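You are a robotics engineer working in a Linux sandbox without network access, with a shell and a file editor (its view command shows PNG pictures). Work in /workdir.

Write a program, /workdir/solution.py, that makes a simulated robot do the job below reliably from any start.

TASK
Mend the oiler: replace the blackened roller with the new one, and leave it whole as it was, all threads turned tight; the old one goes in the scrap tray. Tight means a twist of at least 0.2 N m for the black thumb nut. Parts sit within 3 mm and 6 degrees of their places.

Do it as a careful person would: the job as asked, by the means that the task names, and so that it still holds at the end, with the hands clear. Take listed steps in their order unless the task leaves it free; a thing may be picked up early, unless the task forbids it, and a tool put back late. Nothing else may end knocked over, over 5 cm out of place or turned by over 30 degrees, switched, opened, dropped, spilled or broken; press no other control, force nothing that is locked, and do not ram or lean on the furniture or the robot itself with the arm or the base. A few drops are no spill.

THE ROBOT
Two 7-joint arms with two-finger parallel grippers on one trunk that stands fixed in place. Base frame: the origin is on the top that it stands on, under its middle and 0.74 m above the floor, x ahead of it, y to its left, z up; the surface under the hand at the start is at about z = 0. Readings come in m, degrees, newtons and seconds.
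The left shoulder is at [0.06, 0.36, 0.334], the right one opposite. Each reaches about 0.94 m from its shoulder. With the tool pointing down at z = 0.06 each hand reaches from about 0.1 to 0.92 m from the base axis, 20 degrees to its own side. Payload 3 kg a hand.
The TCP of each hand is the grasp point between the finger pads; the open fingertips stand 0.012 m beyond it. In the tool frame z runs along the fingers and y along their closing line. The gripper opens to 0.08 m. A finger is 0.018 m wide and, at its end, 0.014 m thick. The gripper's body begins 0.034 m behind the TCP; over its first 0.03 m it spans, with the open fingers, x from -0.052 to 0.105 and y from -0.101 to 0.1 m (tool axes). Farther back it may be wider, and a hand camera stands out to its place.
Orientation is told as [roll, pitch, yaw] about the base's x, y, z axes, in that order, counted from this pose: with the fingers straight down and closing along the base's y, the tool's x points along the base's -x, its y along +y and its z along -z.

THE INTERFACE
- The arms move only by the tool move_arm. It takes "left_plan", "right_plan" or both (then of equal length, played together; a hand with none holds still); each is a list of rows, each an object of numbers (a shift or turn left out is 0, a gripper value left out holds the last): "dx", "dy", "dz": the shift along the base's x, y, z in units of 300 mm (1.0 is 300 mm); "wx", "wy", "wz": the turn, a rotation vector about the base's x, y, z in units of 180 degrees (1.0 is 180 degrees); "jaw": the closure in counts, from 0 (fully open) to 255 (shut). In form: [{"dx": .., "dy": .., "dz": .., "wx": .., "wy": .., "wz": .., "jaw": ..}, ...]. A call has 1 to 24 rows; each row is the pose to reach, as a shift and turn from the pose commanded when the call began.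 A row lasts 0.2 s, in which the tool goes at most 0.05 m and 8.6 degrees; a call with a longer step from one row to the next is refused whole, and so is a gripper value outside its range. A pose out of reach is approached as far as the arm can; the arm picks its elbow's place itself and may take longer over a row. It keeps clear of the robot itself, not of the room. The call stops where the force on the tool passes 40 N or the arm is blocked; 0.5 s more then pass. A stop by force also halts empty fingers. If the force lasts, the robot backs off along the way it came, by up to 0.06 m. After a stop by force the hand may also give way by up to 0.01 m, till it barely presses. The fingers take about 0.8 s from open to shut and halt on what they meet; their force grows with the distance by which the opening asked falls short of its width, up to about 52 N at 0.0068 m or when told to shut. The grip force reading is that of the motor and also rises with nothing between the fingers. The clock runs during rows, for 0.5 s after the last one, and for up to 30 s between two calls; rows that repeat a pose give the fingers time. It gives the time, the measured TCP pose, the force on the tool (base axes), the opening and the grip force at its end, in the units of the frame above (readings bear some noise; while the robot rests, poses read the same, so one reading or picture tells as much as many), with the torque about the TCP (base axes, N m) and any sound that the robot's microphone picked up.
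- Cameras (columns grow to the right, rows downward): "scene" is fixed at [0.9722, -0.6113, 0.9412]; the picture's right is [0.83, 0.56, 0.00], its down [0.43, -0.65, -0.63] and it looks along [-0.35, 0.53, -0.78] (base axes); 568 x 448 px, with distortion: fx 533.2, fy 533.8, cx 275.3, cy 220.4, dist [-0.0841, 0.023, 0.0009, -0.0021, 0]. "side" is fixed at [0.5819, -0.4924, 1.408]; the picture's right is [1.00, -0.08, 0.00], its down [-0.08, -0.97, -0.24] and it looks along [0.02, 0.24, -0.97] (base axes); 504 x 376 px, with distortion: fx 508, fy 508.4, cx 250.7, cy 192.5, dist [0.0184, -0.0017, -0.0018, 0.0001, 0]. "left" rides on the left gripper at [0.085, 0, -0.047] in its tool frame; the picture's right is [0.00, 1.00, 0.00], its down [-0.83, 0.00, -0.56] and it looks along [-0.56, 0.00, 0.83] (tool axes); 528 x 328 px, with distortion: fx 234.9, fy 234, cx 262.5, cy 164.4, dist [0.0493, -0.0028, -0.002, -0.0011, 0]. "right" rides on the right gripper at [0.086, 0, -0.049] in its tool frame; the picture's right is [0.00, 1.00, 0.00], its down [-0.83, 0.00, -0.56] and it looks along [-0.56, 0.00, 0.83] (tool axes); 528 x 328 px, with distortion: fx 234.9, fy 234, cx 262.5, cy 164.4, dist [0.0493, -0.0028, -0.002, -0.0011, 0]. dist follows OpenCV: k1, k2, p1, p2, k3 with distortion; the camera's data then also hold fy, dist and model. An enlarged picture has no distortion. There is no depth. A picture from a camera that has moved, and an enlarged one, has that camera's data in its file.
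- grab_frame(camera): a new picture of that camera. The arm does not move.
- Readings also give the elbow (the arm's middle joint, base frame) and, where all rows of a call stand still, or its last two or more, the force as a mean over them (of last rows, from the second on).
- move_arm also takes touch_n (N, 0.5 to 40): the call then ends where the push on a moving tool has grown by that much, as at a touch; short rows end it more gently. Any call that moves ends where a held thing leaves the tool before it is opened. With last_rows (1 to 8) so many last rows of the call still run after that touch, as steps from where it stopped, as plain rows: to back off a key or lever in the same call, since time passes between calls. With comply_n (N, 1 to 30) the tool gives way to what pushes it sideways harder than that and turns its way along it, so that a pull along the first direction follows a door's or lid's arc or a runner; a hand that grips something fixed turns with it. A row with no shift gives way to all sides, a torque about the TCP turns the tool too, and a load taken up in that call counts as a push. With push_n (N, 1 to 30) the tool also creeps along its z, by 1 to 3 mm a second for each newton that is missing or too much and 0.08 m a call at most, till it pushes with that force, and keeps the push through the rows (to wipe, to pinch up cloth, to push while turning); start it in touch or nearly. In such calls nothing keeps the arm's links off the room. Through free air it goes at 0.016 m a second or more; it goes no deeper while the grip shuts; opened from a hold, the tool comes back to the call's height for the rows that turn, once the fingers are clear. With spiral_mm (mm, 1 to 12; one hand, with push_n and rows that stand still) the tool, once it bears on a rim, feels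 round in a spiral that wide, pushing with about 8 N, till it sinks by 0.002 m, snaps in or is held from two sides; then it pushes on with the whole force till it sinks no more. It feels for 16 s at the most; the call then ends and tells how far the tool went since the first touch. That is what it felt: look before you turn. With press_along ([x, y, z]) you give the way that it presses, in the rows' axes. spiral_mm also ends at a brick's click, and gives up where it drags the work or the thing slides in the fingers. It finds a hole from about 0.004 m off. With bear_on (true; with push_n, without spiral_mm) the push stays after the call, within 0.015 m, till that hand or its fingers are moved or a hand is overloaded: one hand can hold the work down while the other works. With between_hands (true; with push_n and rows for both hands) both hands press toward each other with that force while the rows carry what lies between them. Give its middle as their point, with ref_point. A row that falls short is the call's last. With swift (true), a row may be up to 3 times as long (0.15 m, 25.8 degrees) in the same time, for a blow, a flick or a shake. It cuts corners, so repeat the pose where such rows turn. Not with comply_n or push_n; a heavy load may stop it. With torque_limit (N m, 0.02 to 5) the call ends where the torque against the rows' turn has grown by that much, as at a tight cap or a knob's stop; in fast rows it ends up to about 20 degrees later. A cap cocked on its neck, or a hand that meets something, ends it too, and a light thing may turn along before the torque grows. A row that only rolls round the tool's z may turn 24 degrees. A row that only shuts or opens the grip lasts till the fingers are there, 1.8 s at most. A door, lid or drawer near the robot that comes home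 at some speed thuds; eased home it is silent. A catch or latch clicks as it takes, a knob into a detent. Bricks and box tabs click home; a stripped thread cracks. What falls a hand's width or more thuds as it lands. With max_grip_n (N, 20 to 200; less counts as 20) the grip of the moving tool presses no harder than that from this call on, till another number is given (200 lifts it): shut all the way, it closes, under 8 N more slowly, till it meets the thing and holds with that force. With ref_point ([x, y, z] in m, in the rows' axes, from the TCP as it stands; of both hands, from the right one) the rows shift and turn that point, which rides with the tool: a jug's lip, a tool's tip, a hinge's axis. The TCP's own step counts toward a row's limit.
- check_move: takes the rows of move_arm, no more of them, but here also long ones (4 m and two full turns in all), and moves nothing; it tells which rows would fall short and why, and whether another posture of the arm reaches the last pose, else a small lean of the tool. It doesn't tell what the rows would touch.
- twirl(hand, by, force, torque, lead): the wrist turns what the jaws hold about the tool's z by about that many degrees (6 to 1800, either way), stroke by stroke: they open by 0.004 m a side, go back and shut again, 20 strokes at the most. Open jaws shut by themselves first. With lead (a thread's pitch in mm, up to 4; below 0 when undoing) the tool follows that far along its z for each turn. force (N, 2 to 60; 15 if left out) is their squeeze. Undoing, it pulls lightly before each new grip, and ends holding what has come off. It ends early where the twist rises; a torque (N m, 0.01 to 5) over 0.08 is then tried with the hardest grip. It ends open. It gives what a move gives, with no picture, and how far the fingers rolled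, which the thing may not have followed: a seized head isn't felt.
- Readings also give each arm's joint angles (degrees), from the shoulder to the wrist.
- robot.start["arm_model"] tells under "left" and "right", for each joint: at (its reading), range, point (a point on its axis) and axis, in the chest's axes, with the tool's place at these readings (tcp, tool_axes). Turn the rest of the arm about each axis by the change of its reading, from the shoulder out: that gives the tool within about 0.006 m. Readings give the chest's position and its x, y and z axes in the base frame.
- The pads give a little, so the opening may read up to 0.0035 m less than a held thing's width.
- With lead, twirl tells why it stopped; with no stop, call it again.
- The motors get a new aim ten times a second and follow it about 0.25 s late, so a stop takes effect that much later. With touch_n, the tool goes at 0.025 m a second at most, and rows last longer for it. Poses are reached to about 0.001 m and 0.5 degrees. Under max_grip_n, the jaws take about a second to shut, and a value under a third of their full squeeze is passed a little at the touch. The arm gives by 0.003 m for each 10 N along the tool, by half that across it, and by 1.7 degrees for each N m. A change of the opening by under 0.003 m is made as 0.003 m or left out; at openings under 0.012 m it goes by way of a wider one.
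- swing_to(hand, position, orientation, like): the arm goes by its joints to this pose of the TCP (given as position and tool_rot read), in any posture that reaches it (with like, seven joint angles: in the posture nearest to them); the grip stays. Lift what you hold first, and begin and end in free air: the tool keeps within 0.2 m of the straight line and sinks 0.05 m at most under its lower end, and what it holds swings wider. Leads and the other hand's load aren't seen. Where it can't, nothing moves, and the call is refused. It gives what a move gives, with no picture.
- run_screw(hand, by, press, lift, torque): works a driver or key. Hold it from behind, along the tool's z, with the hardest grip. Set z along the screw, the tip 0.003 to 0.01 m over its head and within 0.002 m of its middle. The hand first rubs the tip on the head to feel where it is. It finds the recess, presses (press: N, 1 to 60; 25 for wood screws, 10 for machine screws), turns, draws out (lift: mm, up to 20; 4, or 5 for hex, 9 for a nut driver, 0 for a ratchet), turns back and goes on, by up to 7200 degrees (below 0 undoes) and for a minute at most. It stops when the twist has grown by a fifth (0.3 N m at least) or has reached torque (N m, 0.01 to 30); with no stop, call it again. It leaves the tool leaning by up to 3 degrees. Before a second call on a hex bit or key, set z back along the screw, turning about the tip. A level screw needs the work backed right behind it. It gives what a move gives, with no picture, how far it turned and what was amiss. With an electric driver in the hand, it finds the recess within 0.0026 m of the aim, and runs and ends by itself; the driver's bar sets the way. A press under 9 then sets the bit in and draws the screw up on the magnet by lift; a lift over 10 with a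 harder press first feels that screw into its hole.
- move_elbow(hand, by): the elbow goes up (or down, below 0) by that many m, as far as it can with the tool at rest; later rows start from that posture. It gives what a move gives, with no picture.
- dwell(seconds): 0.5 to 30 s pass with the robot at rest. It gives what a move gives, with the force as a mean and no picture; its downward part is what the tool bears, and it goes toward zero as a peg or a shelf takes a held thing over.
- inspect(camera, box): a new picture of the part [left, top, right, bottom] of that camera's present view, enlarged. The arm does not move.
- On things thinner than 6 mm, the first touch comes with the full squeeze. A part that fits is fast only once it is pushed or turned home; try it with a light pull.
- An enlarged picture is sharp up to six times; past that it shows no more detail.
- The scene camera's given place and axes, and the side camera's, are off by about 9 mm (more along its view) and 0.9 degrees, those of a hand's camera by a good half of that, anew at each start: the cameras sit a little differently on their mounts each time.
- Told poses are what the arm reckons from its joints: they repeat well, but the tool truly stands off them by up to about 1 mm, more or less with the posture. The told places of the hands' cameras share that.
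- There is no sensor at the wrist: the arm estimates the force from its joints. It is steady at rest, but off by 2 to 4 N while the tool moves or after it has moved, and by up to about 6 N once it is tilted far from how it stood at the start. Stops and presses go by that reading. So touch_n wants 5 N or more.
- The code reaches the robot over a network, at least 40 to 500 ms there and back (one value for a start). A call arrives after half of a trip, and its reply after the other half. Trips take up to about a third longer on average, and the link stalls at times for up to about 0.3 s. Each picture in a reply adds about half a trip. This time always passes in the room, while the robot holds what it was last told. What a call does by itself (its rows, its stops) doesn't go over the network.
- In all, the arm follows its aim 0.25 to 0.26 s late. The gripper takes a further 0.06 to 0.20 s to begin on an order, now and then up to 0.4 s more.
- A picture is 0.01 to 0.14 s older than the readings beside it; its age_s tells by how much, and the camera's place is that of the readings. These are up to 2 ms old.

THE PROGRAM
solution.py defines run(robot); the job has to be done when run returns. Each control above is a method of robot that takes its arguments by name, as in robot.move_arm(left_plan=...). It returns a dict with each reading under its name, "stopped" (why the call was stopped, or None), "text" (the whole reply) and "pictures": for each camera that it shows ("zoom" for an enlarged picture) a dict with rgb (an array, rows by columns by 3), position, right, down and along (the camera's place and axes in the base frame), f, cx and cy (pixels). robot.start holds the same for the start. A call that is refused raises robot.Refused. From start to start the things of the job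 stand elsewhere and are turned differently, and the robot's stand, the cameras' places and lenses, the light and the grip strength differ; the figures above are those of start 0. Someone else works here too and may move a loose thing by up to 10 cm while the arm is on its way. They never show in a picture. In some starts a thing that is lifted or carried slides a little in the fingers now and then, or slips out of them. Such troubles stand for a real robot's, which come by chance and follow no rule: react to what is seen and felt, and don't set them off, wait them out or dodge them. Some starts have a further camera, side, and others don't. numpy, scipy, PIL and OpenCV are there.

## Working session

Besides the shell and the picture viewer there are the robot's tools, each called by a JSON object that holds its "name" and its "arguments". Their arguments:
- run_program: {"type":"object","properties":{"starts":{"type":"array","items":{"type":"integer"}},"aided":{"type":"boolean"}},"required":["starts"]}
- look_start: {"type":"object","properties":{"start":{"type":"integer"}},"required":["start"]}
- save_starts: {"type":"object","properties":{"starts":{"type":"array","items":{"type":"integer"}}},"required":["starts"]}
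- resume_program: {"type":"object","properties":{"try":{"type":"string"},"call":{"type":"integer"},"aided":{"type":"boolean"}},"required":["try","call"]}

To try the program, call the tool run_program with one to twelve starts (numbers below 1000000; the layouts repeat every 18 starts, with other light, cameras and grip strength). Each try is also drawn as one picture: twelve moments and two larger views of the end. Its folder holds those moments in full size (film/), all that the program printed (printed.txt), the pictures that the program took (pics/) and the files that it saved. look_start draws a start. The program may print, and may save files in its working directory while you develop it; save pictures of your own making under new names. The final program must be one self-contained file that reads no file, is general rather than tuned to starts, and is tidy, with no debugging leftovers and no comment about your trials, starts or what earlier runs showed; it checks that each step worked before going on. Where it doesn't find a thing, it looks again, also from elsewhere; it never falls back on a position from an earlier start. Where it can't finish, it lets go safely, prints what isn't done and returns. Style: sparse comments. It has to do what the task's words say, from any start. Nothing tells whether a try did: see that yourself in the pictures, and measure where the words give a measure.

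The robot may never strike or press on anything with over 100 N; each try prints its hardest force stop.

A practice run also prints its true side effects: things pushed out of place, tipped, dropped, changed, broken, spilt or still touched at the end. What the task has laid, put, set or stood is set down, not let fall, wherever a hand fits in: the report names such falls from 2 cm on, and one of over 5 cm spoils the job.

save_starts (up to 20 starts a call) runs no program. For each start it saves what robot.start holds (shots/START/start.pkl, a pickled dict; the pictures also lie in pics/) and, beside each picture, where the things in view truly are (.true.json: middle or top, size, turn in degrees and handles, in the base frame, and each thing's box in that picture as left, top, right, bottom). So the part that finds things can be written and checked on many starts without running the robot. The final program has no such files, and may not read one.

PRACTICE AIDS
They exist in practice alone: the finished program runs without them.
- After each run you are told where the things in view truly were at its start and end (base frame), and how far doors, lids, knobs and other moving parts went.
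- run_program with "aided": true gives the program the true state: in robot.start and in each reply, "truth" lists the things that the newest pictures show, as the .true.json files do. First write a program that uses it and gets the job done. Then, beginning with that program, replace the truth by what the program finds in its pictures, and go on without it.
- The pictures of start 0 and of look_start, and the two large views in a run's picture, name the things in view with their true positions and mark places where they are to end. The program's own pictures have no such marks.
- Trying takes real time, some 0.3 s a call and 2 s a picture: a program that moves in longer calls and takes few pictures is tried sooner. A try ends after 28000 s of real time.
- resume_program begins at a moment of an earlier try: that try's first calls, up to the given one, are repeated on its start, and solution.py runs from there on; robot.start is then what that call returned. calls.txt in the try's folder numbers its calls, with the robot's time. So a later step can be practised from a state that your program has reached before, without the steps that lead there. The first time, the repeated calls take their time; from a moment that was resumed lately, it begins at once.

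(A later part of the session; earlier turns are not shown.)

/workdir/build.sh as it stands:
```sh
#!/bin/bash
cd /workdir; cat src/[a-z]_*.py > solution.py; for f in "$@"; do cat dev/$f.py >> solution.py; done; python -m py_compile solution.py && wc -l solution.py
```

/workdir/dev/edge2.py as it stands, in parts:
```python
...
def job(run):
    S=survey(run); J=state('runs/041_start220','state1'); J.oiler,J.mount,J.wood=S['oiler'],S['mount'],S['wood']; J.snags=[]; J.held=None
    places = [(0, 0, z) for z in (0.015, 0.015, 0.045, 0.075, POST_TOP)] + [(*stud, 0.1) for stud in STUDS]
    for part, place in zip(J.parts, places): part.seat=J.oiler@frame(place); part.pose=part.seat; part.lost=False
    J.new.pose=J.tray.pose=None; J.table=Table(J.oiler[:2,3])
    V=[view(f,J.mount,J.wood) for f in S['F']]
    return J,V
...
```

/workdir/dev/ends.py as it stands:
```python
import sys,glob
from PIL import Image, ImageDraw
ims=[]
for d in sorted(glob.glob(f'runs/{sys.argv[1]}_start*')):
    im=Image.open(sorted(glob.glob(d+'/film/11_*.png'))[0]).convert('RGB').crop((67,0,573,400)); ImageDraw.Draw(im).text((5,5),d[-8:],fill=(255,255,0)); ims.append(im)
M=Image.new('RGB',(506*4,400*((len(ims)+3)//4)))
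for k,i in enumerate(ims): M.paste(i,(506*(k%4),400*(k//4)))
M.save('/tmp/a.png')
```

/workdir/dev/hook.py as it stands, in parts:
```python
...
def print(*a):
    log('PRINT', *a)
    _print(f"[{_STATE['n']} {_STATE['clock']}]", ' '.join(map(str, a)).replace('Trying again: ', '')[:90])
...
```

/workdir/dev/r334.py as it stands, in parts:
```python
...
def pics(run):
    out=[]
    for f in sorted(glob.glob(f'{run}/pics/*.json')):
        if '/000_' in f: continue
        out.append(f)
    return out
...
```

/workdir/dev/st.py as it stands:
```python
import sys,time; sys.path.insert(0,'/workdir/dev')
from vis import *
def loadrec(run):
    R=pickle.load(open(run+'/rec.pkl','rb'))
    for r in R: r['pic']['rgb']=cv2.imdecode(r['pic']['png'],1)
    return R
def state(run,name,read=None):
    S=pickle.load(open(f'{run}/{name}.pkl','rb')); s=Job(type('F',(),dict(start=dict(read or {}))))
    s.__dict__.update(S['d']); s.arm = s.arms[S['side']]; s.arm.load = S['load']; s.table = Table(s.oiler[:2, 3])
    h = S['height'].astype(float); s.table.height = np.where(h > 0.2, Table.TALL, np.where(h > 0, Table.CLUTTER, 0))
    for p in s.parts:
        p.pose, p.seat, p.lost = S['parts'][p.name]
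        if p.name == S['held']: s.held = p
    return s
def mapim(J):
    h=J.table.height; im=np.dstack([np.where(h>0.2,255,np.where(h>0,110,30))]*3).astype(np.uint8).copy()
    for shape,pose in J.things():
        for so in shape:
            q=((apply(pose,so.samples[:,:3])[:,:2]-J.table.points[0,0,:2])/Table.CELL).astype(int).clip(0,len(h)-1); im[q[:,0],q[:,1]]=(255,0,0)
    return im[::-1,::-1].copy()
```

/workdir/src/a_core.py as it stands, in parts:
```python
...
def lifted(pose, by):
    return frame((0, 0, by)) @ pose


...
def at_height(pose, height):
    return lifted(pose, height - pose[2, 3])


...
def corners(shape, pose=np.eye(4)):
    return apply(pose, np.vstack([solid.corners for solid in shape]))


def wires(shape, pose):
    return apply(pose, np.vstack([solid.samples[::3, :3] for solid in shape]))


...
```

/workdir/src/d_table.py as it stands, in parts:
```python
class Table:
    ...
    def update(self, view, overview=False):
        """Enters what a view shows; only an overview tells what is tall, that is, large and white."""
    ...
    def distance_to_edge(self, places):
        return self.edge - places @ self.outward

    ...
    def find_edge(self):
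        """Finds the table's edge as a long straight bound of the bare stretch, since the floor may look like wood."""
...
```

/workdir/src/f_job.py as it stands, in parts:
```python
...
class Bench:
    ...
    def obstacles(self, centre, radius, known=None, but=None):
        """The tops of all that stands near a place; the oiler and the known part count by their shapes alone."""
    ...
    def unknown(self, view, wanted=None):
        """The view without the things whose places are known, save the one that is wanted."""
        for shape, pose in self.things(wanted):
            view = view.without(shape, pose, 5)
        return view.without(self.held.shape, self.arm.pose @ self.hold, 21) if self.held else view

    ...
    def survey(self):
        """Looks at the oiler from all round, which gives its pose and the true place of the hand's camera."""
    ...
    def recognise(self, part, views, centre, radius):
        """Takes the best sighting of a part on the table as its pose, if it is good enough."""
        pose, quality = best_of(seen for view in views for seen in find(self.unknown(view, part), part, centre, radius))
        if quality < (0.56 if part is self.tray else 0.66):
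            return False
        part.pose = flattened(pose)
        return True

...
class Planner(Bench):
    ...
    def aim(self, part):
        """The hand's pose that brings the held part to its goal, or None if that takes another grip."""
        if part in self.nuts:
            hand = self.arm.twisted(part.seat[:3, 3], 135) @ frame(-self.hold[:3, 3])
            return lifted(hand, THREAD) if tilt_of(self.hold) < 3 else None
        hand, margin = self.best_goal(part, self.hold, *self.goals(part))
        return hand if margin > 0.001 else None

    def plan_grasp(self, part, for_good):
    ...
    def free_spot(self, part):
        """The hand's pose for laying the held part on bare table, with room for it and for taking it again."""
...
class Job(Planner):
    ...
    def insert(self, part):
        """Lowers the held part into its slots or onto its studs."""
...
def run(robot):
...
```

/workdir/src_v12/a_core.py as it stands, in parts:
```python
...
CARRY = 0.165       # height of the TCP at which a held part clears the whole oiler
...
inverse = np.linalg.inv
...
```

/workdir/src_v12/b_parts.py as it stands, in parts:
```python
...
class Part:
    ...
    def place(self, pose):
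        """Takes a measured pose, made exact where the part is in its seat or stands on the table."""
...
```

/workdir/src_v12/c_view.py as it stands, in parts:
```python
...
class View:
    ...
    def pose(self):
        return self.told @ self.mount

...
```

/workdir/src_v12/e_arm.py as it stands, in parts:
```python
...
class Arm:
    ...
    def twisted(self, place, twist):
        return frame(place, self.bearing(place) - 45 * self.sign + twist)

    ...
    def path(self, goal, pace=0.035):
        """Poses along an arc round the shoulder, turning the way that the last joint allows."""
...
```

```bash
cd /workdir; cat > dev/edge5.py <<'E'
import sys; sys.path.insert(0,'/workdir/dev')
from edge2 import *
def sethand(J,P):
    h=J.arm.side; J.arm.reading=dict(J.arm.reading); J.arm.reading[h+'_position']=P[:3,3]; J.arm.reading[h+'_tool_rot']=Rotation.from_matrix(P[:3,:3]).as_euler('xyz',degrees=True)
def sim(run,edge):
    J,V=job(run); J.arm=J.arms['left' if 'left' in survey(run)['F'][0] else 'right']
    for p in (J.tray,J.new):
        if not J.recognise(p,V[:4],J.oiler[:2,3],0.5): return f'no {p.name}'
    for v in V[:4]: J.table.update(J.unknown(v),overview=True)
    T=copy(J.table); T.find_edge()
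    if edge: J.table=T
    out=[];re=0
    def take(part,good):
        g=inverse(part.pose)@lifted(J.arm.twisted(part.seat[:3,3],135),part.grasp) if part in J.nuts and part.seated else J.plan_grasp(part,good)
        sethand(J,at_height(part.pose@g,CARRY)); J.held,J.hold,part.pose=part,inverse(g),None
    def park(part):
        H=J.free_spot(part); pose=H@J.hold; part.place(pose); J.held=None; sethand(J,at_height(H,CARRY))
        c=corners(part.shape,part.pose); near=KDTree(J.obstacles(c[0],0.5,but=part)[:,:2]).query(wires(part.shape,part.pose)[:,:2])[0].min()
        out.append(f"{T.distance_to_edge(c).min()*100:2.0f}/{near*100:.0f}")
    for p in (*J.nuts,J.bridge,J.wick,J.upper): take(p,False); park(p)
    for p in (J.old,J.new,J.upper,J.wick,J.bridge,*J.nuts):
        for k in range(5):
            take(p,True); H=J.aim(p)
            if H is not None: p.pose=p.seat if p is not J.old else H@J.hold; J.held=None; break
            out.append('R'+p.name[0]); park(p)
        else: out.append('FAIL')
    return ' '.join(out)
def both(run):
    try: return f"{run[-3:]} old {sim(run,False)}\n    new {sim(run,True)}"
    except Exception as e: return f'{run} {e!r}'
if __name__=='__main__':
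    runs=[sorted(glob.glob(f'runs/*_start{s}'))[0] for s in [*range(369,387),355]]
    with Pool(2) as p:
        for line in p.imap(both,runs): print(line,flush=True)
E
time OMP_NUM_THREADS=1 OPENBLAS_NUM_THREADS=1 timeout 570 python3 dev/edge5.py
```

```text
369 old 18/5 12/12  8/4 12/4 10/5 Rn  6/3
    new 18/5 12/12  8/4 12/4 10/5 Rn  6/3
370 old 12/7  9/5 42/7  7/6 10/5
    new 12/7 10/4 42/7  7/6 10/5
371 old 17/7 12/6 42/5  9/6 10/5
    new 17/7 12/6 42/5  9/6 10/5
372 old 40/6 13/9  6/4 57/7 38/5 Rb  7/2
    new 40/6 13/9  6/4 57/7 38/5 Rb  7/2
373 old 14/10 17/7  8/4 12/4  9/5 Rb 57/6 Rn 16/5
    new 14/10 17/7  8/4 12/4 57/6 Rb  9/5 Rn  7/5
374 old 12/8 13/7 15/6  7/5 16/5
    new 12/8 13/7 15/6 16/5  7/5
375 old 12/7 13/5  3/4 39/5  8/4 Rn 56/6
    new 12/7 13/5  8/4 39/5  6/3 Rn 56/6
376 old 13/9 12/5  9/3 12/4 37/3
    new 13/9 12/5  9/3 12/4 37/3
377 old 15/6 13/10 38/4  6/4 37/3 Rn  9/4
    new 15/6 13/10 38/4  6/4 37/3 Rn  9/4
378 old 13/9 13/5 42/7  6/5  7/5 Rb  5/4
    new 13/9 13/5 42/7  8/4  6/5 Rb  5/4
379 old 13/9 13/6  8/4 39/4  6/4
    new 13/9 13/6  8/4 39/4 40/4
380 old 12/6 27/6 18/3 43/4  7/5
    new 12/6 27/6 18/3 43/4  7/5
381 old 12/7 13/5  3/3 25/3 10/2
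    new 12/7 13/5  3/3 25/3 10/2
382 old 12/12 16/7 13/5  6/4  6/3 Rb  3/3
    new 12/12 16/7 13/5  6/4  6/3 Rb  9/2
383 old 12/10 12/5 38/4 10/4  6/5
    new 12/10 12/5 38/4 10/4 40/4
384 old 12/9 15/6  3/4 12/4 37/3 Rn  9/5
    new 12/9 15/6  5/3 12/4 37/3 Rn  9/5
385 old 14/10 12/5  3/4  6/4 -12/5 Rb 10/3 Rn 13/4
    new 14/10 12/5  3/3  8/3  8/4 Rb 55/5 Rn 54/2
386 old 12/7 12/5  8/5  4/5 10/5 Rb  3/2 Rn  4/2
    new 12/7 12/5  8/5 12/4  6/3 Rb  7/5 Rn  8/5
355 old 12/12 17/7  8/4  5/4 10/3 Rb 57/6 Rn  7/5
    new 12/12 17/7  8/4 12/4 57/7 Rb  7/3 Rn 37/3
real	4m52.003s
user	9m10.165s
sys	0m3.458s
```

```bash
cd /workdir; ./build.sh; awk 'length>125' solution.py; python3 -m pyflakes solution.py 2>/dev/null; diff final_v6.py solution.py; cp solution.py final_v7.py; rm -rf src_v13; cp -r src src_v13
```

```text
1560 solution.py
8a9
> from scipy.ndimage import binary_erosion, label
538a540
>         self.outward, self.edge = np.zeros(3), 1.0
568a571,588
>     def distance_to_edge(self, places):
>         return self.edge - places @ self.outward
> 
>     def bare(self):
>         """The largest stretch of bare table."""
>         labels, _ = label((self.height == 0) & (self.distance_to_edge(self.points) > 0), np.ones((3, 3)))
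>         return labels == 1 + np.bincount(labels.ravel(), minlength=2)[1:].argmax()
> 
>     def find_edge(self):
>         """Finds the table's edge as a long straight bound of the bare stretch, since the floor may look like wood."""
>         bare, centre = self.bare(), self.points.mean((0, 1))
>         bounds = self.points[bare & ~binary_erosion(bare)] - centre
>         ways, spans = [frame(yaw=yaw)[:3, 0] for yaw in np.arange(0, 360, 0.5)], np.arange(0.18, 0.5, self.CELL)
>         votes = np.array([np.convolve(np.histogram(bounds @ way, spans)[0], np.ones(3), 'valid') for way in ways])
>         k, n = np.unravel_index(votes.argmax(), votes.shape)
>         if votes[k, n] * self.CELL > 0.5:
>             self.outward, self.edge = ways[k], spans[n] + centre @ ways[k]
> 
570,572c590
<         _, labels = cv2.connectedComponents((self.height == 0).astype(np.uint8))
<         bare = labels == 1 + np.bincount(labels.ravel(), minlength=2)[1:].argmax()
<         return np.dstack([self.points[..., :2], np.maximum(self.height, self.CLUTTER)])[::2, ::2][~bare[::2, ::2]]
---
>         return np.dstack([self.points[..., :2], np.maximum(self.height, self.CLUTTER)])[::2, ::2][~self.bare()[::2, ::2]]
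973a992
>         self.table.find_edge()
1148c1167,1168
<                 + 0.4 * np.maximum(0.2 - self.table.distance_to_tall(places), 0))
---
>                 + 0.4 * np.maximum(0.2 - self.table.distance_to_tall(places), 0)
>                 + 0.3 * np.maximum(0.12 - self.table.distance_to_edge(places), 0))
```

{"name": "run_program", "arguments": {"starts": [385,369]}}

```text
start 385: the program ran to its end; ended at 874 s after 412 calls; force stops 0; side effects: none; picture: runs/059_start385/film.png
truly, at the start (base frame, m): new roller middle [0.677, -0.231, 0.015], turned -145.0 degrees; yellow upper roller middle [0.6, -0.145, 0.06], turned 0.0 degrees; red wick bar middle [0.6, -0.145, 0.082], turned 0.0 degrees; oiler bridge middle [0.6, -0.145, 0.115], turned 0.0 degrees; black thumb nut middle [0.543, -0.163, 0.107], turned 0.0 degrees; black thumb nut middle [0.657, -0.127, 0.107], turned 0.0 degrees; blackened roller middle [0.6, -0.145, 0.03], turned 0.0 degrees; scrap tray top [0.865, -0.03, 0.004], turned 0.0 degrees; oiler leaflet middle [0.662, 0.199, 0.133], turned 10.0 degrees
truly, at the end (base frame, m): new roller middle [0.6, -0.145, 0.03], turned -180.0 degrees; yellow upper roller middle [0.6, -0.145, 0.06], turned 0.0 degrees; red wick bar middle [0.6, -0.145, 0.082], turned 0.0 degrees; oiler bridge middle [0.601, -0.145, 0.115], turned 0.0 degrees; black thumb nut middle [0.543, -0.163, 0.107], turned 68.0 degrees; black thumb nut middle [0.657, -0.127, 0.107], turned -11.0 degrees; blackened roller middle [0.857, -0.028, 0.019], turned 1.0 degrees; scrap tray top [0.865, -0.03, 0.004], turned 0.0 degrees; grey parts tray middle [0.335, -0.075, 0.008], turned 0.0 degrees; wooden roller rest middle [0.84, -0.16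, 0.016], turned 0.0 degrees; oiler leaflet middle [0.662, 0.199, 0.133], turned 10.0 degrees

start 369: the program ran to its end; ended at 772 s after 383 calls; force stops 0; side effects: none; picture: runs/059_start369/film.png
truly, at the start (base frame, m): new roller middle [0.575, -0.063, 0.015], turned 143.0 degrees; yellow upper roller middle [0.5, -0.145, 0.06], turned 0.0 degrees; red wick bar middle [0.5, -0.145, 0.082], turned 0.0 degrees; oiler bridge middle [0.5, -0.145, 0.115], turned 0.0 degrees; black thumb nut middle [0.443, -0.163, 0.107], turned 0.0 degrees; black thumb nut middle [0.557, -0.127, 0.107], turned 0.0 degrees; blackened roller middle [0.5, -0.145, 0.03], turned 0.0 degrees; scrap tray top [0.765, -0.03, 0.004], turned 0.0 degrees; oiler leaflet middle [0.518, 0.227, 0.133], turned 11.0 degrees
truly, at the end (base frame, m): new roller middle [0.501, -0.145, 0.03], turned 0.0 degrees; yellow upper roller middle [0.499, -0.145, 0.06], turned 0.0 degrees; red wick bar middle [0.5, -0.145, 0.082], turned 0.0 degrees; oiler bridge middle [0.501, -0.145, 0.115], turned 0.0 degrees; black thumb nut middle [0.443, -0.163, 0.107], turned -55.0 degrees; black thumb nut middle [0.557, -0.127, 0.107], turned 22.0 degrees; blackened roller middle [0.764, -0.029, 0.019], turned -180.0 degrees; scrap tray top [0.765, -0.03, 0.004], turned 0.0 degrees; grey parts tray middle [0.235, -0.075, 0.008], turned 0.0 degrees; wooden roller rest middle [0.74, -0.16, 0.016], turned 0.0 degrees; oiler leaflet middle [0.518, 0.227, 0.133], turned 11.0 degrees
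```

```bash
cd /workdir; cmp solution.py final_v7.py && echo same; cat runs/059_start*/printed.txt; ls runs | tail -3
```

```text
same
058_start386
059_start369
059_start385
```

{"name": "run_program", "arguments": {"starts": [387,388,389,390,391,392,393,394,395,396,397,398]}}

```text
start 387: the program ran to its end; ended at 763 s after 399 calls; force stops 0; side effects: none; picture: runs/060_start387/film.png
truly, at the start (base frame, m): new roller middle [0.575, -0.063, 0.015], turned 143.0 degrees; yellow upper roller middle [0.5, -0.145, 0.06], turned 0.0 degrees; oiler bridge middle [0.5, -0.145, 0.115], turned 0.0 degrees; black thumb nut middle [0.443, -0.163, 0.107], turned 0.0 degrees; black thumb nut middle [0.557, -0.127, 0.107], turned 0.0 degrees; blackened roller middle [0.5, -0.145, 0.03], turned 0.0 degrees; scrap tray top [0.765, -0.03, 0.004], turned 0.0 degrees; oiler leaflet middle [0.518, 0.227, 0.133], turned 11.0 degrees; grey parts tray middle [0.235, -0.075, 0.008], turned 0.0 degrees
truly, at the end (base frame, m): new roller middle [0.5, -0.145, 0.03], turned 0.0 degrees; yellow upper roller middle [0.5, -0.145, 0.06], turned 0.0 degrees; oiler bridge middle [0.501, -0.145, 0.115], turned 0.0 degrees; black thumb nut middle [0.443, -0.163, 0.107], turned -54.0 degrees; black thumb nut middle [0.557, -0.127, 0.107], turned -10.0 degrees; blackened roller middle [0.764, -0.028, 0.019], turned 0.0 degrees; scrap tray top [0.765, -0.03, 0.004], turned 0.0 degrees; grey parts tray middle [0.235, -0.075, 0.008], turned 0.0 degrees; wooden roller rest middle [0.74, -0.16, 0.016], turned 0.0 degrees; oiler leaflet middle [0.518, 0.227, 0.133], turned 11.0 degrees

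start 388: the program ran to its end; ended at 1028 s after 474 calls; force stops 0; side effects: none; picture: runs/060_start388/film.png
truly, at the start (base frame, m): new roller middle [0.608, -0.248, 0.015], turned -175.0 degrees; yellow upper roller middle [0.5, -0.145, 0.06], turned 0.0 degrees; red wick bar middle [0.5, -0.145, 0.082], turned 0.0 degrees; oiler bridge middle [0.5, -0.145, 0.115], turned 0.0 degrees; black thumb nut middle [0.443, -0.163, 0.107], turned 0.0 degrees; black thumb nut middle [0.557, -0.127, 0.107], turned 0.0 degrees; blackened roller middle [0.5, -0.145, 0.03], turned 0.0 degrees; scrap tray top [0.765, -0.03, 0.004], turned 0.0 degrees; oiler leaflet middle [0.422, 0.22, 0.133], turned 14.0 degrees; grey parts tray middle [0.235, -0.075, 0.008], turned 0.0 degrees; scrap tray middle [0.765, -0.03, 0.015], turned 0.0 degrees
truly, at the end (base frame, m): new roller middle [0.501, -0.145, 0.03], turned 180.0 degrees; yellow upper roller middle [0.5, -0.145, 0.06], turned 0.0 degrees; red wick bar middle [0.5, -0.145, 0.082], turned 0.0 degrees; oiler bridge middle [0.5, -0.145, 0.115], turned 0.0 degrees; black thumb nut middle [0.443, -0.163, 0.107], turned 73.0 degrees; black thumb nut middle [0.557, -0.127, 0.107], turned -9.0 degrees; blackened roller middle [0.764, -0.028, 0.019], turned 0.0 degrees; scrap tray top [0.765, -0.03, 0.004], turned 0.0 degrees; grey parts tray middle [0.235, -0.075, 0.008], turned 0.0 degrees; wooden roller rest middle [0.74, -0.16, 0.016], turned 0.0 degrees; oiler leaflet middle [0.422, 0.22, 0.133], turned 14.0 degrees
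Trying again: the part slipped out of the fingers
Trying again: the part slipped out of the fingers
Trying again: the second thumb nut first had to be pushed into the open

start 389: the program ran to its end; ended at 1113 s after 533 calls; force stops 0; side effects: none; picture: runs/060_start389/film.png
truly, at the start (base frame, m): new roller middle [0.727, -0.219, 0.015], turned 24.0 degrees; yellow upper roller middle [0.45, -0.145, 0.06], turned 0.0 degrees; oiler bridge middle [0.45, -0.145, 0.115], turned 0.0 degrees; black thumb nut middle [0.393, -0.163, 0.107], turned 0.0 degrees; black thumb nut middle [0.507, -0.127, 0.107], turned 0.0 degrees; blackened roller middle [0.45, -0.145, 0.03], turned 0.0 degrees; scrap tray top [0.715, -0.03, 0.004], turned 0.0 degrees; oiler leaflet middle [0.333, 0.175, 0.133], turned 2.0 degrees
truly, at the end (base frame, m): new roller middle [0.45, -0.145, 0.03], turned -180.0 degrees; yellow upper roller middle [0.449, -0.145, 0.06], turned 0.0 degrees; oiler bridge middle [0.45, -0.145, 0.115], turned 0.0 degrees; black thumb nut middle [0.393, -0.163, 0.107], turned -12.0 degrees; black thumb nut middle [0.507, -0.127, 0.107], turned -5.0 degrees; blackened roller middle [0.715, -0.028, 0.019], turned -180.0 degrees; scrap tray top [0.715, -0.03, 0.004], turned 0.0 degrees; wooden roller rest middle [0.722, -0.153, 0.016], turned -3.0 degrees; scrap tray middle [0.715, -0.03, 0.015], turned 0.0 degrees; oiler leaflet middle [0.333, 0.175, 0.133], turned 2.0 degrees; grey parts tray middle [0.185, -0.075, 0.008], turned 0.0 degrees
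Trying again: the part slipped out of the fingers
Trying again: the part slipped out of the fingers
Trying again: the new roller first had to be pushed into the open
Trying again: the part slipped out of the fingers

start 390: the program ran to its end; ended at 814 s after 389 calls; force stops 0; side effects: none; picture: runs/060_start390/film.png
truly, at the start (base frame, m): new roller middle [0.818, -0.334, 0.015], turned -119.0 degrees; yellow upper roller middle [0.6, -0.145, 0.06], turned 0.0 degrees; red wick bar middle [0.6, -0.145, 0.082], turned 0.0 degrees; oiler bridge middle [0.6, -0.145, 0.115], turned 0.0 degrees; black thumb nut middle [0.543, -0.163, 0.107], turned 0.0 degrees; black thumb nut middle [0.657, -0.127, 0.107], turned 0.0 degrees; blackened roller middle [0.6, -0.145, 0.03], turned 0.0 degrees; scrap tray top [0.865, -0.03, 0.004], turned 0.0 degrees; oiler leaflet middle [0.672, 0.222, 0.133], turned -20.0 degrees; grey parts tray middle [0.335, -0.075, 0.008], turned 0.0 degrees; wooden roller rest middle [0.741, -0.294, 0.016], turned 14.0 degrees
truly, at the end (base frame, m): new roller middle [0.6, -0.145, 0.03], turned 0.0 degrees; yellow upper roller middle [0.599, -0.145, 0.06], turned 0.0 degrees; oiler bridge middle [0.6, -0.144, 0.115], turned 0.0 degrees; black thumb nut middle [0.543, -0.163, 0.107], turned 41.0 degrees; black thumb nut middle [0.657, -0.127, 0.107], turned 81.0 degrees; blackened roller middle [0.854, -0.028, 0.019], turned -180.0 degrees; scrap tray top [0.865, -0.03, 0.004], turned 0.0 degrees; grey parts tray middle [0.335, -0.075, 0.008], turned 0.0 degrees; wooden roller rest middle [0.741, -0.294, 0.016], turned 14.0 degrees

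start 391: the program ran to its end; ended at 900 s after 422 calls; force stops 1, the hardest at 40 N; side effects: none; picture: runs/060_start391/film.png
truly, at the start (base frame, m): new roller middle [0.632, -0.064, 0.015], turned 31.0 degrees; yellow upper roller middle [0.6, -0.145, 0.06], turned 0.0 degrees; red wick bar middle [0.6, -0.145, 0.082], turned 0.0 degrees; oiler bridge middle [0.6, -0.145, 0.115], turned 0.0 degrees; black thumb nut middle [0.543, -0.163, 0.107], turned 0.0 degrees; black thumb nut middle [0.657, -0.127, 0.107], turned 0.0 degrees; blackened roller middle [0.6, -0.145, 0.03], turned 0.0 degrees; scrap tray top [0.865, -0.03, 0.004], turned 0.0 degrees; oiler leaflet middle [0.674, 0.2, 0.133], turned -1.0 degrees; scrap tray middle [0.865, -0.03, 0.015], turned 0.0 degrees
truly, at the end (base frame, m): new roller middle [0.601, -0.145, 0.03], turned 0.0 degrees; yellow upper roller middle [0.601, -0.145, 0.06], turned 0.0 degrees; red wick bar middle [0.601, -0.145, 0.082], turned 0.0 degrees; oiler bridge middle [0.6, -0.144, 0.115], turned 0.0 degrees; black thumb nut middle [0.543, -0.163, 0.107], turned 11.0 degrees; black thumb nut middle [0.657, -0.127, 0.107], turned 50.0 degrees; blackened roller middle [0.854, -0.028, 0.019], turned 0.0 degrees; scrap tray top [0.865, -0.03, 0.004], turned 0.0 degrees; grey parts tray middle [0.335, -0.075, 0.008], turned 0.0 degrees; wooden roller rest middle [0.84, -0.16, 0.016], turned 0.0 degrees; oiler leaflet middle [0.674, 0.2, 0.133], turned -1.0 degrees
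Trying again: stopped in row 1 (right hand): the force on the tool passed its limit at 40 N (the readings are from after the stop); the commanded pose is now the measured one

start 392: the program ran to its end; ended at 849 s after 396 calls; force stops 0; side effects: none; picture: runs/060_start392/film.png
truly, at the start (base frame, m): new roller middle [0.578, 0.226, 0.015], turned -126.0 degrees; yellow upper roller middle [0.495, 0.15, 0.06], turned 90.0 degrees; red wick bar middle [0.495, 0.15, 0.082], turned 90.0 degrees; oiler bridge middle [0.495, 0.15, 0.115], turned 90.0 degrees; black thumb nut middle [0.513, 0.093, 0.107], turned 90.0 degrees; black thumb nut middle [0.477, 0.207, 0.107], turned 90.0 degrees; blackened roller middle [0.495, 0.15, 0.03], turned 90.0 degrees; scrap tray top [0.38, 0.415, 0.004], turned 90.0 degrees; wooden roller rest middle [0.51, 0.39, 0.016], turned 90.0 degrees; grey parts tray middle [0.425, -0.115, 0.008], turned 90.0 degrees; scrap tray middle [0.38, 0.415, 0.015], turned 90.0 degrees; oiler leaflet middle [0.166, 0.026, 0.133], turned 92.0 degrees
truly, at the end (base frame, m): new roller middle [0.495, 0.15, 0.03], turned -90.0 degrees; yellow upper roller middle [0.495, 0.15, 0.06], turned 90.0 degrees; oiler bridge middle [0.495, 0.15, 0.115], turned 90.0 degrees; black thumb nut middle [0.513, 0.093, 0.107], turned -135.0 degrees; black thumb nut middle [0.477, 0.207, 0.107], turned -14.0 degrees; blackened roller middle [0.378, 0.405, 0.019], turned 90.0 degrees; scrap tray top [0.38, 0.415, 0.004], turned 90.0 degrees; grey parts tray middle [0.425, -0.115, 0.008], turned 90.0 degrees; oiler leaflet middle [0.166, 0.026, 0.133], turned 92.0 degrees; wooden roller rest middle [0.51, 0.39, 0.016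], turned 90.0 degrees
Trying again: the bridge is no longer seen in its place

start 393: the program ran to its end; ended at 772 s after 410 calls; force stops 0; side effects: none; picture: runs/060_start393/film.png
truly, at the start (base frame, m): new roller middle [0.619, -0.24, 0.015], turned -37.0 degrees; yellow upper roller middle [0.6, -0.145, 0.06], turned 0.0 degrees; red wick bar middle [0.6, -0.145, 0.082], turned 0.0 degrees; oiler bridge middle [0.6, -0.145, 0.115], turned 0.0 degrees; black thumb nut middle [0.543, -0.163, 0.107], turned 0.0 degrees; black thumb nut middle [0.657, -0.127, 0.107], turned 0.0 degrees; blackened roller middle [0.6, -0.145, 0.03], turned 0.0 degrees; scrap tray top [0.798, -0.058, 0.004], turned -175.0 degrees; oiler leaflet middle [0.657, 0.238, 0.133], turned 4.0 degrees; grey parts tray middle [0.335, -0.075, 0.008], turned 0.0 degrees; scrap tray middle [0.798, -0.058, 0.015], turned -175.0 degrees
truly, at the end (base frame, m): new roller middle [0.6, -0.145, 0.03], turned 180.0 degrees; yellow upper roller middle [0.6, -0.145, 0.06], turned 0.0 degrees; red wick bar middle [0.601, -0.145, 0.082], turned 0.0 degrees; oiler bridge middle [0.601, -0.145, 0.115], turned 0.0 degrees; black thumb nut middle [0.543, -0.163, 0.107], turned 68.0 degrees; black thumb nut middle [0.657, -0.127, 0.107], turned -70.0 degrees; blackened roller middle [0.798, -0.057, 0.019], turned 6.0 degrees; scrap tray top [0.798, -0.058, 0.004], turned -175.0 degrees; grey parts tray middle [0.335, -0.075, 0.008], turned 0.0 degrees; scrap tray middle [0.798, -0.058, 0.015], turned -175.0 degrees; wooden roller rest middle [0.84, -0.16, 0.016], turned 0.0 degrees

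start 394: the program ran to its end; ended at 701 s after 380 calls; force stops 0; side effects: none; picture: runs/060_start394/film.png
truly, at the start (base frame, m): new roller middle [0.606, -0.243, 0.015], turned -17.0 degrees; yellow upper roller middle [0.5, -0.145, 0.06], turned 0.0 degrees; oiler bridge middle [0.5, -0.145, 0.115], turned 0.0 degrees; black thumb nut middle [0.443, -0.163, 0.107], turned 0.0 degrees; black thumb nut middle [0.557, -0.127, 0.107], turned 0.0 degrees; blackened roller middle [0.5, -0.145, 0.03], turned 0.0 degrees; scrap tray top [0.765, -0.03, 0.004], turned 0.0 degrees; oiler leaflet middle [0.517, 0.198, 0.133], turned -8.0 degrees; scrap tray middle [0.765, -0.03, 0.015], turned 0.0 degrees; wooden roller rest middle [0.74, -0.16, 0.016], turned 0.0 degrees
truly, at the end (base frame, m): new roller middle [0.5, -0.145, 0.03], turned 180.0 degrees; yellow upper roller middle [0.5, -0.145, 0.06], turned 0.0 degrees; oiler bridge middle [0.499, -0.145, 0.115], turned -1.0 degrees; black thumb nut middle [0.443, -0.163, 0.107], turned 131.0 degrees; black thumb nut middle [0.557, -0.127, 0.107], turned -40.0 degrees; blackened roller middle [0.764, -0.028, 0.019], turned 0.0 degrees; scrap tray top [0.765, -0.03, 0.004], turned 0.0 degrees; grey parts tray middle [0.235, -0.075, 0.008], turned 0.0 degrees; wooden roller rest middle [0.74, -0.16, 0.016], turned 0.0 degrees; oiler leaflet middle [0.517, 0.198, 0.133], turned -8.0 degrees

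start 395: the program ran to its end; ended at 689 s after 371 calls; force stops 0; side effects: none; picture: runs/060_start395/film.png
truly, at the start (base frame, m): new roller middle [0.774, -0.366, 0.015], turned -148.0 degrees; yellow upper roller middle [0.5, -0.145, 0.06], turned 0.0 degrees; oiler bridge middle [0.5, -0.145, 0.115], turned 0.0 degrees; black thumb nut middle [0.443, -0.163, 0.107], turned 0.0 degrees; black thumb nut middle [0.557, -0.127, 0.107], turned 0.0 degrees; blackened roller middle [0.5, -0.145, 0.03], turned 0.0 degrees; scrap tray top [0.765, -0.03, 0.004], turned 0.0 degrees; oiler leaflet middle [0.487, 0.228, 0.133], turned -17.0 degrees; scrap tray middle [0.765, -0.03, 0.015], turned 0.0 degrees
truly, at the end (base frame, m): new roller middle [0.5, -0.145, 0.03], turned 180.0 degrees; yellow upper roller middle [0.499, -0.145, 0.06], turned 0.0 degrees; oiler bridge middle [0.5, -0.145, 0.115], turned 0.0 degrees; black thumb nut middle [0.443, -0.163, 0.107], turned -52.0 degrees; black thumb nut middle [0.557, -0.127, 0.107], turned 83.0 degrees; blackened roller middle [0.765, -0.028, 0.019], turned 0.0 degrees; scrap tray top [0.765, -0.03, 0.004], turned 0.0 degrees; grey parts tray middle [0.235, -0.075, 0.008], turned 0.0 degrees; wooden roller rest middle [0.722, -0.216, 0.016], turned -3.0 degrees; oiler leaflet middle [0.487, 0.228, 0.133], turned -17.0 degrees

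start 396: the program ran to its end; ended at 788 s after 418 calls; force stops 0; side effects: none; picture: runs/060_start396/film.png
truly, at the start (base frame, m): new roller middle [0.684, -0.265, 0.015], turned -55.0 degrees; yellow upper roller middle [0.6, -0.145, 0.06], turned 0.0 degrees; red wick bar middle [0.6, -0.145, 0.082], turned 0.0 degrees; oiler bridge middle [0.6, -0.145, 0.115], turned 0.0 degrees; black thumb nut middle [0.543, -0.163, 0.107], turned 0.0 degrees; black thumb nut middle [0.657, -0.127, 0.107], turned 0.0 degrees; blackened roller middle [0.6, -0.145, 0.03], turned 0.0 degrees; scrap tray top [0.865, -0.03, 0.004], turned 0.0 degrees; oiler leaflet middle [0.597, 0.222, 0.133], turned -11.0 degrees; wooden roller rest middle [0.782, -0.231, 0.016], turned -16.0 degrees
truly, at the end (base frame, m): new roller middle [0.601, -0.145, 0.03], turned -180.0 degrees; yellow upper roller middle [0.6, -0.145, 0.06], turned 0.0 degrees; oiler bridge middle [0.599, -0.145, 0.115], turned 0.0 degrees; black thumb nut middle [0.543, -0.163, 0.107], turned 43.0 degrees; black thumb nut middle [0.657, -0.127, 0.107], turned -113.0 degrees; blackened roller middle [0.854, -0.029, 0.019], turned 1.0 degrees; scrap tray top [0.865, -0.03, 0.004], turned 0.0 degrees; grey parts tray middle [0.335, -0.075, 0.008], turned 0.0 degrees; wooden roller rest middle [0.783, -0.229, 0.016], turned -15.0 degrees; oiler leaflet middle [0.597, 0.222, 0.133], turned -11.0 degrees
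Trying again: the second thumb nut is no longer seen in its place

start 397: the program ran to its end; ended at 736 s after 378 calls; force stops 0; side effects: none; picture: runs/060_start397/film.png
truly, at the start (base frame, m): new roller middle [0.371, 0.229, 0.015], turned -165.0 degrees; yellow upper roller middle [0.6, 0.145, 0.06], turned -180.0 degrees; red wick bar middle [0.6, 0.145, 0.082], turned -180.0 degrees; oiler bridge middle [0.6, 0.145, 0.115], turned 180.0 degrees; black thumb nut middle [0.657, 0.163, 0.107], turned -180.0 degrees; black thumb nut middle [0.543, 0.127, 0.107], turned -180.0 degrees; blackened roller middle [0.6, 0.145, 0.03], turned -180.0 degrees; scrap tray top [0.335, 0.03, 0.004], turned -180.0 degrees; oiler leaflet middle [0.517, -0.231, 0.133], turned 174.0 degrees; scrap tray middle [0.335, 0.03, 0.015], turned -180.0 degrees
truly, at the end (base frame, m): new roller middle [0.6, 0.145, 0.03], turned -180.0 degrees; yellow upper roller middle [0.599, 0.145, 0.06], turned -180.0 degrees; oiler bridge middle [0.601, 0.145, 0.115], turned 179.0 degrees; black thumb nut middle [0.657, 0.163, 0.107], turned 103.0 degrees; black thumb nut middle [0.543, 0.127, 0.107], turned -112.0 degrees; blackened roller middle [0.327, 0.028, 0.019], turned 0.0 degrees; scrap tray top [0.335, 0.03, 0.004], turned -180.0 degrees; wooden roller rest middle [0.36, 0.16, 0.016], turned -180.0 degrees; scrap tray middle [0.335, 0.03, 0.015], turned -180.0 degrees; oiler leaflet middle [0.517, -0.231, 0.133], turned 174.0 degrees; grey parts tray middle [0.865, 0.075, 0.008], turned -180.0 degrees

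start 398: the program ran to its end; ended at 672 s after 363 calls; force stops 0; side effects: none; picture: runs/060_start398/film.png
truly, at the start (base frame, m): new roller middle [0.607, -0.323, 0.015], turned 15.0 degrees; yellow upper roller middle [0.5, -0.145, 0.06], turned 0.0 degrees; red wick bar middle [0.5, -0.145, 0.082], turned 0.0 degrees; oiler bridge middle [0.5, -0.145, 0.115], turned 0.0 degrees; black thumb nut middle [0.443, -0.163, 0.107], turned 0.0 degrees; black thumb nut middle [0.557, -0.127, 0.107], turned 0.0 degrees; blackened roller middle [0.5, -0.145, 0.03], turned 0.0 degrees; scrap tray top [0.765, -0.03, 0.004], turned 0.0 degrees; oiler leaflet middle [0.595, 0.244, 0.133], turned 13.0 degrees
truly, at the end (base frame, m): new roller middle [0.5, -0.145, 0.03], turned 0.0 degrees; yellow upper roller middle [0.499, -0.145, 0.06], turned 0.0 degrees; red wick bar middle [0.499, -0.145, 0.082], turned 0.0 degrees; oiler bridge middle [0.5, -0.145, 0.115], turned -1.0 degrees; black thumb nut middle [0.443, -0.163, 0.107], turned 42.0 degrees; black thumb nut middle [0.557, -0.127, 0.107], turned 99.0 degrees; blackened roller middle [0.754, -0.029, 0.019], turned 0.0 degrees; scrap tray top [0.765, -0.03, 0.004], turned 0.0 degrees; grey parts tray middle [0.235, -0.075, 0.008], turned 0.0 degrees; wooden roller rest middle [0.696, -0.276, 0.016], turned -4.0 degrees
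```

```bash
cd /workdir; cat > dev/wick.py <<'E'
import sys,glob,json; from PIL import Image, ImageDraw
ims=[]
for d in sorted(glob.glob(f'runs/{sys.argv[1]}_start*')):
    fs=[f for f in sorted(glob.glob(d+'/pics/*.png')) if '/000_' not in f]
    im=Image.open(fs[-1]).convert('RGB'); im=im.point(lambda v:255*(v/255)**0.7); ImageDraw.Draw(im).text((5,5),d[-8:],fill=(255,255,0)); ims.append(im)
M=Image.new('RGB',(528*4,328*((len(ims)+3)//4)))
for k,i in enumerate(ims): M.paste(i,(528*(k%4),328*(k//4)))
M.save('/tmp/b.png')
E
python3 dev/wick.py 060; python3 dev/ends.py 060; python3 - <<'E'
import sys; sys.path.insert(0,'/workdir/dev')
from r334 import *
ims=[]
F=pics('runs/060_start391')
print([f.split('/')[-1][:3] for f in F])
sel=F[9:]
for f in sel:
    im=cv2.resize(cv2.imread(f[:-4]+'png'),None,fx=0.45,fy=0.45,interpolation=cv2.INTER_AREA); im=(255*(im/255.)**0.75).astype(np.uint8); cv2.putText(im,f.split('/')[-1][:3],(3,14),0,0.5,(0,255,255),1); ims.append(im)
while len(ims)%8: ims.append(ims[0]*0)
cv2.imwrite('/tmp/c.png',np.vstack([np.hstack(ims[k:k+8]) for k in range(0,len(ims),8)]))
E
```

```text
['006', '009', '011', '014', '016', '019', '021', '024', '026', '060', '100', '115', '132', '142', '145', '147', '149', '162', '181', '188', '193', '200', '202', '209', '211', '215', '223', '230', '235', '244', '251', '255', '259', '269', '274', '276', '281', '288', '295', '298', '302', '310', '316', '319', '323', '332', '343', '345', '395', '398', '402', '408', '417', '419', '470']
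```

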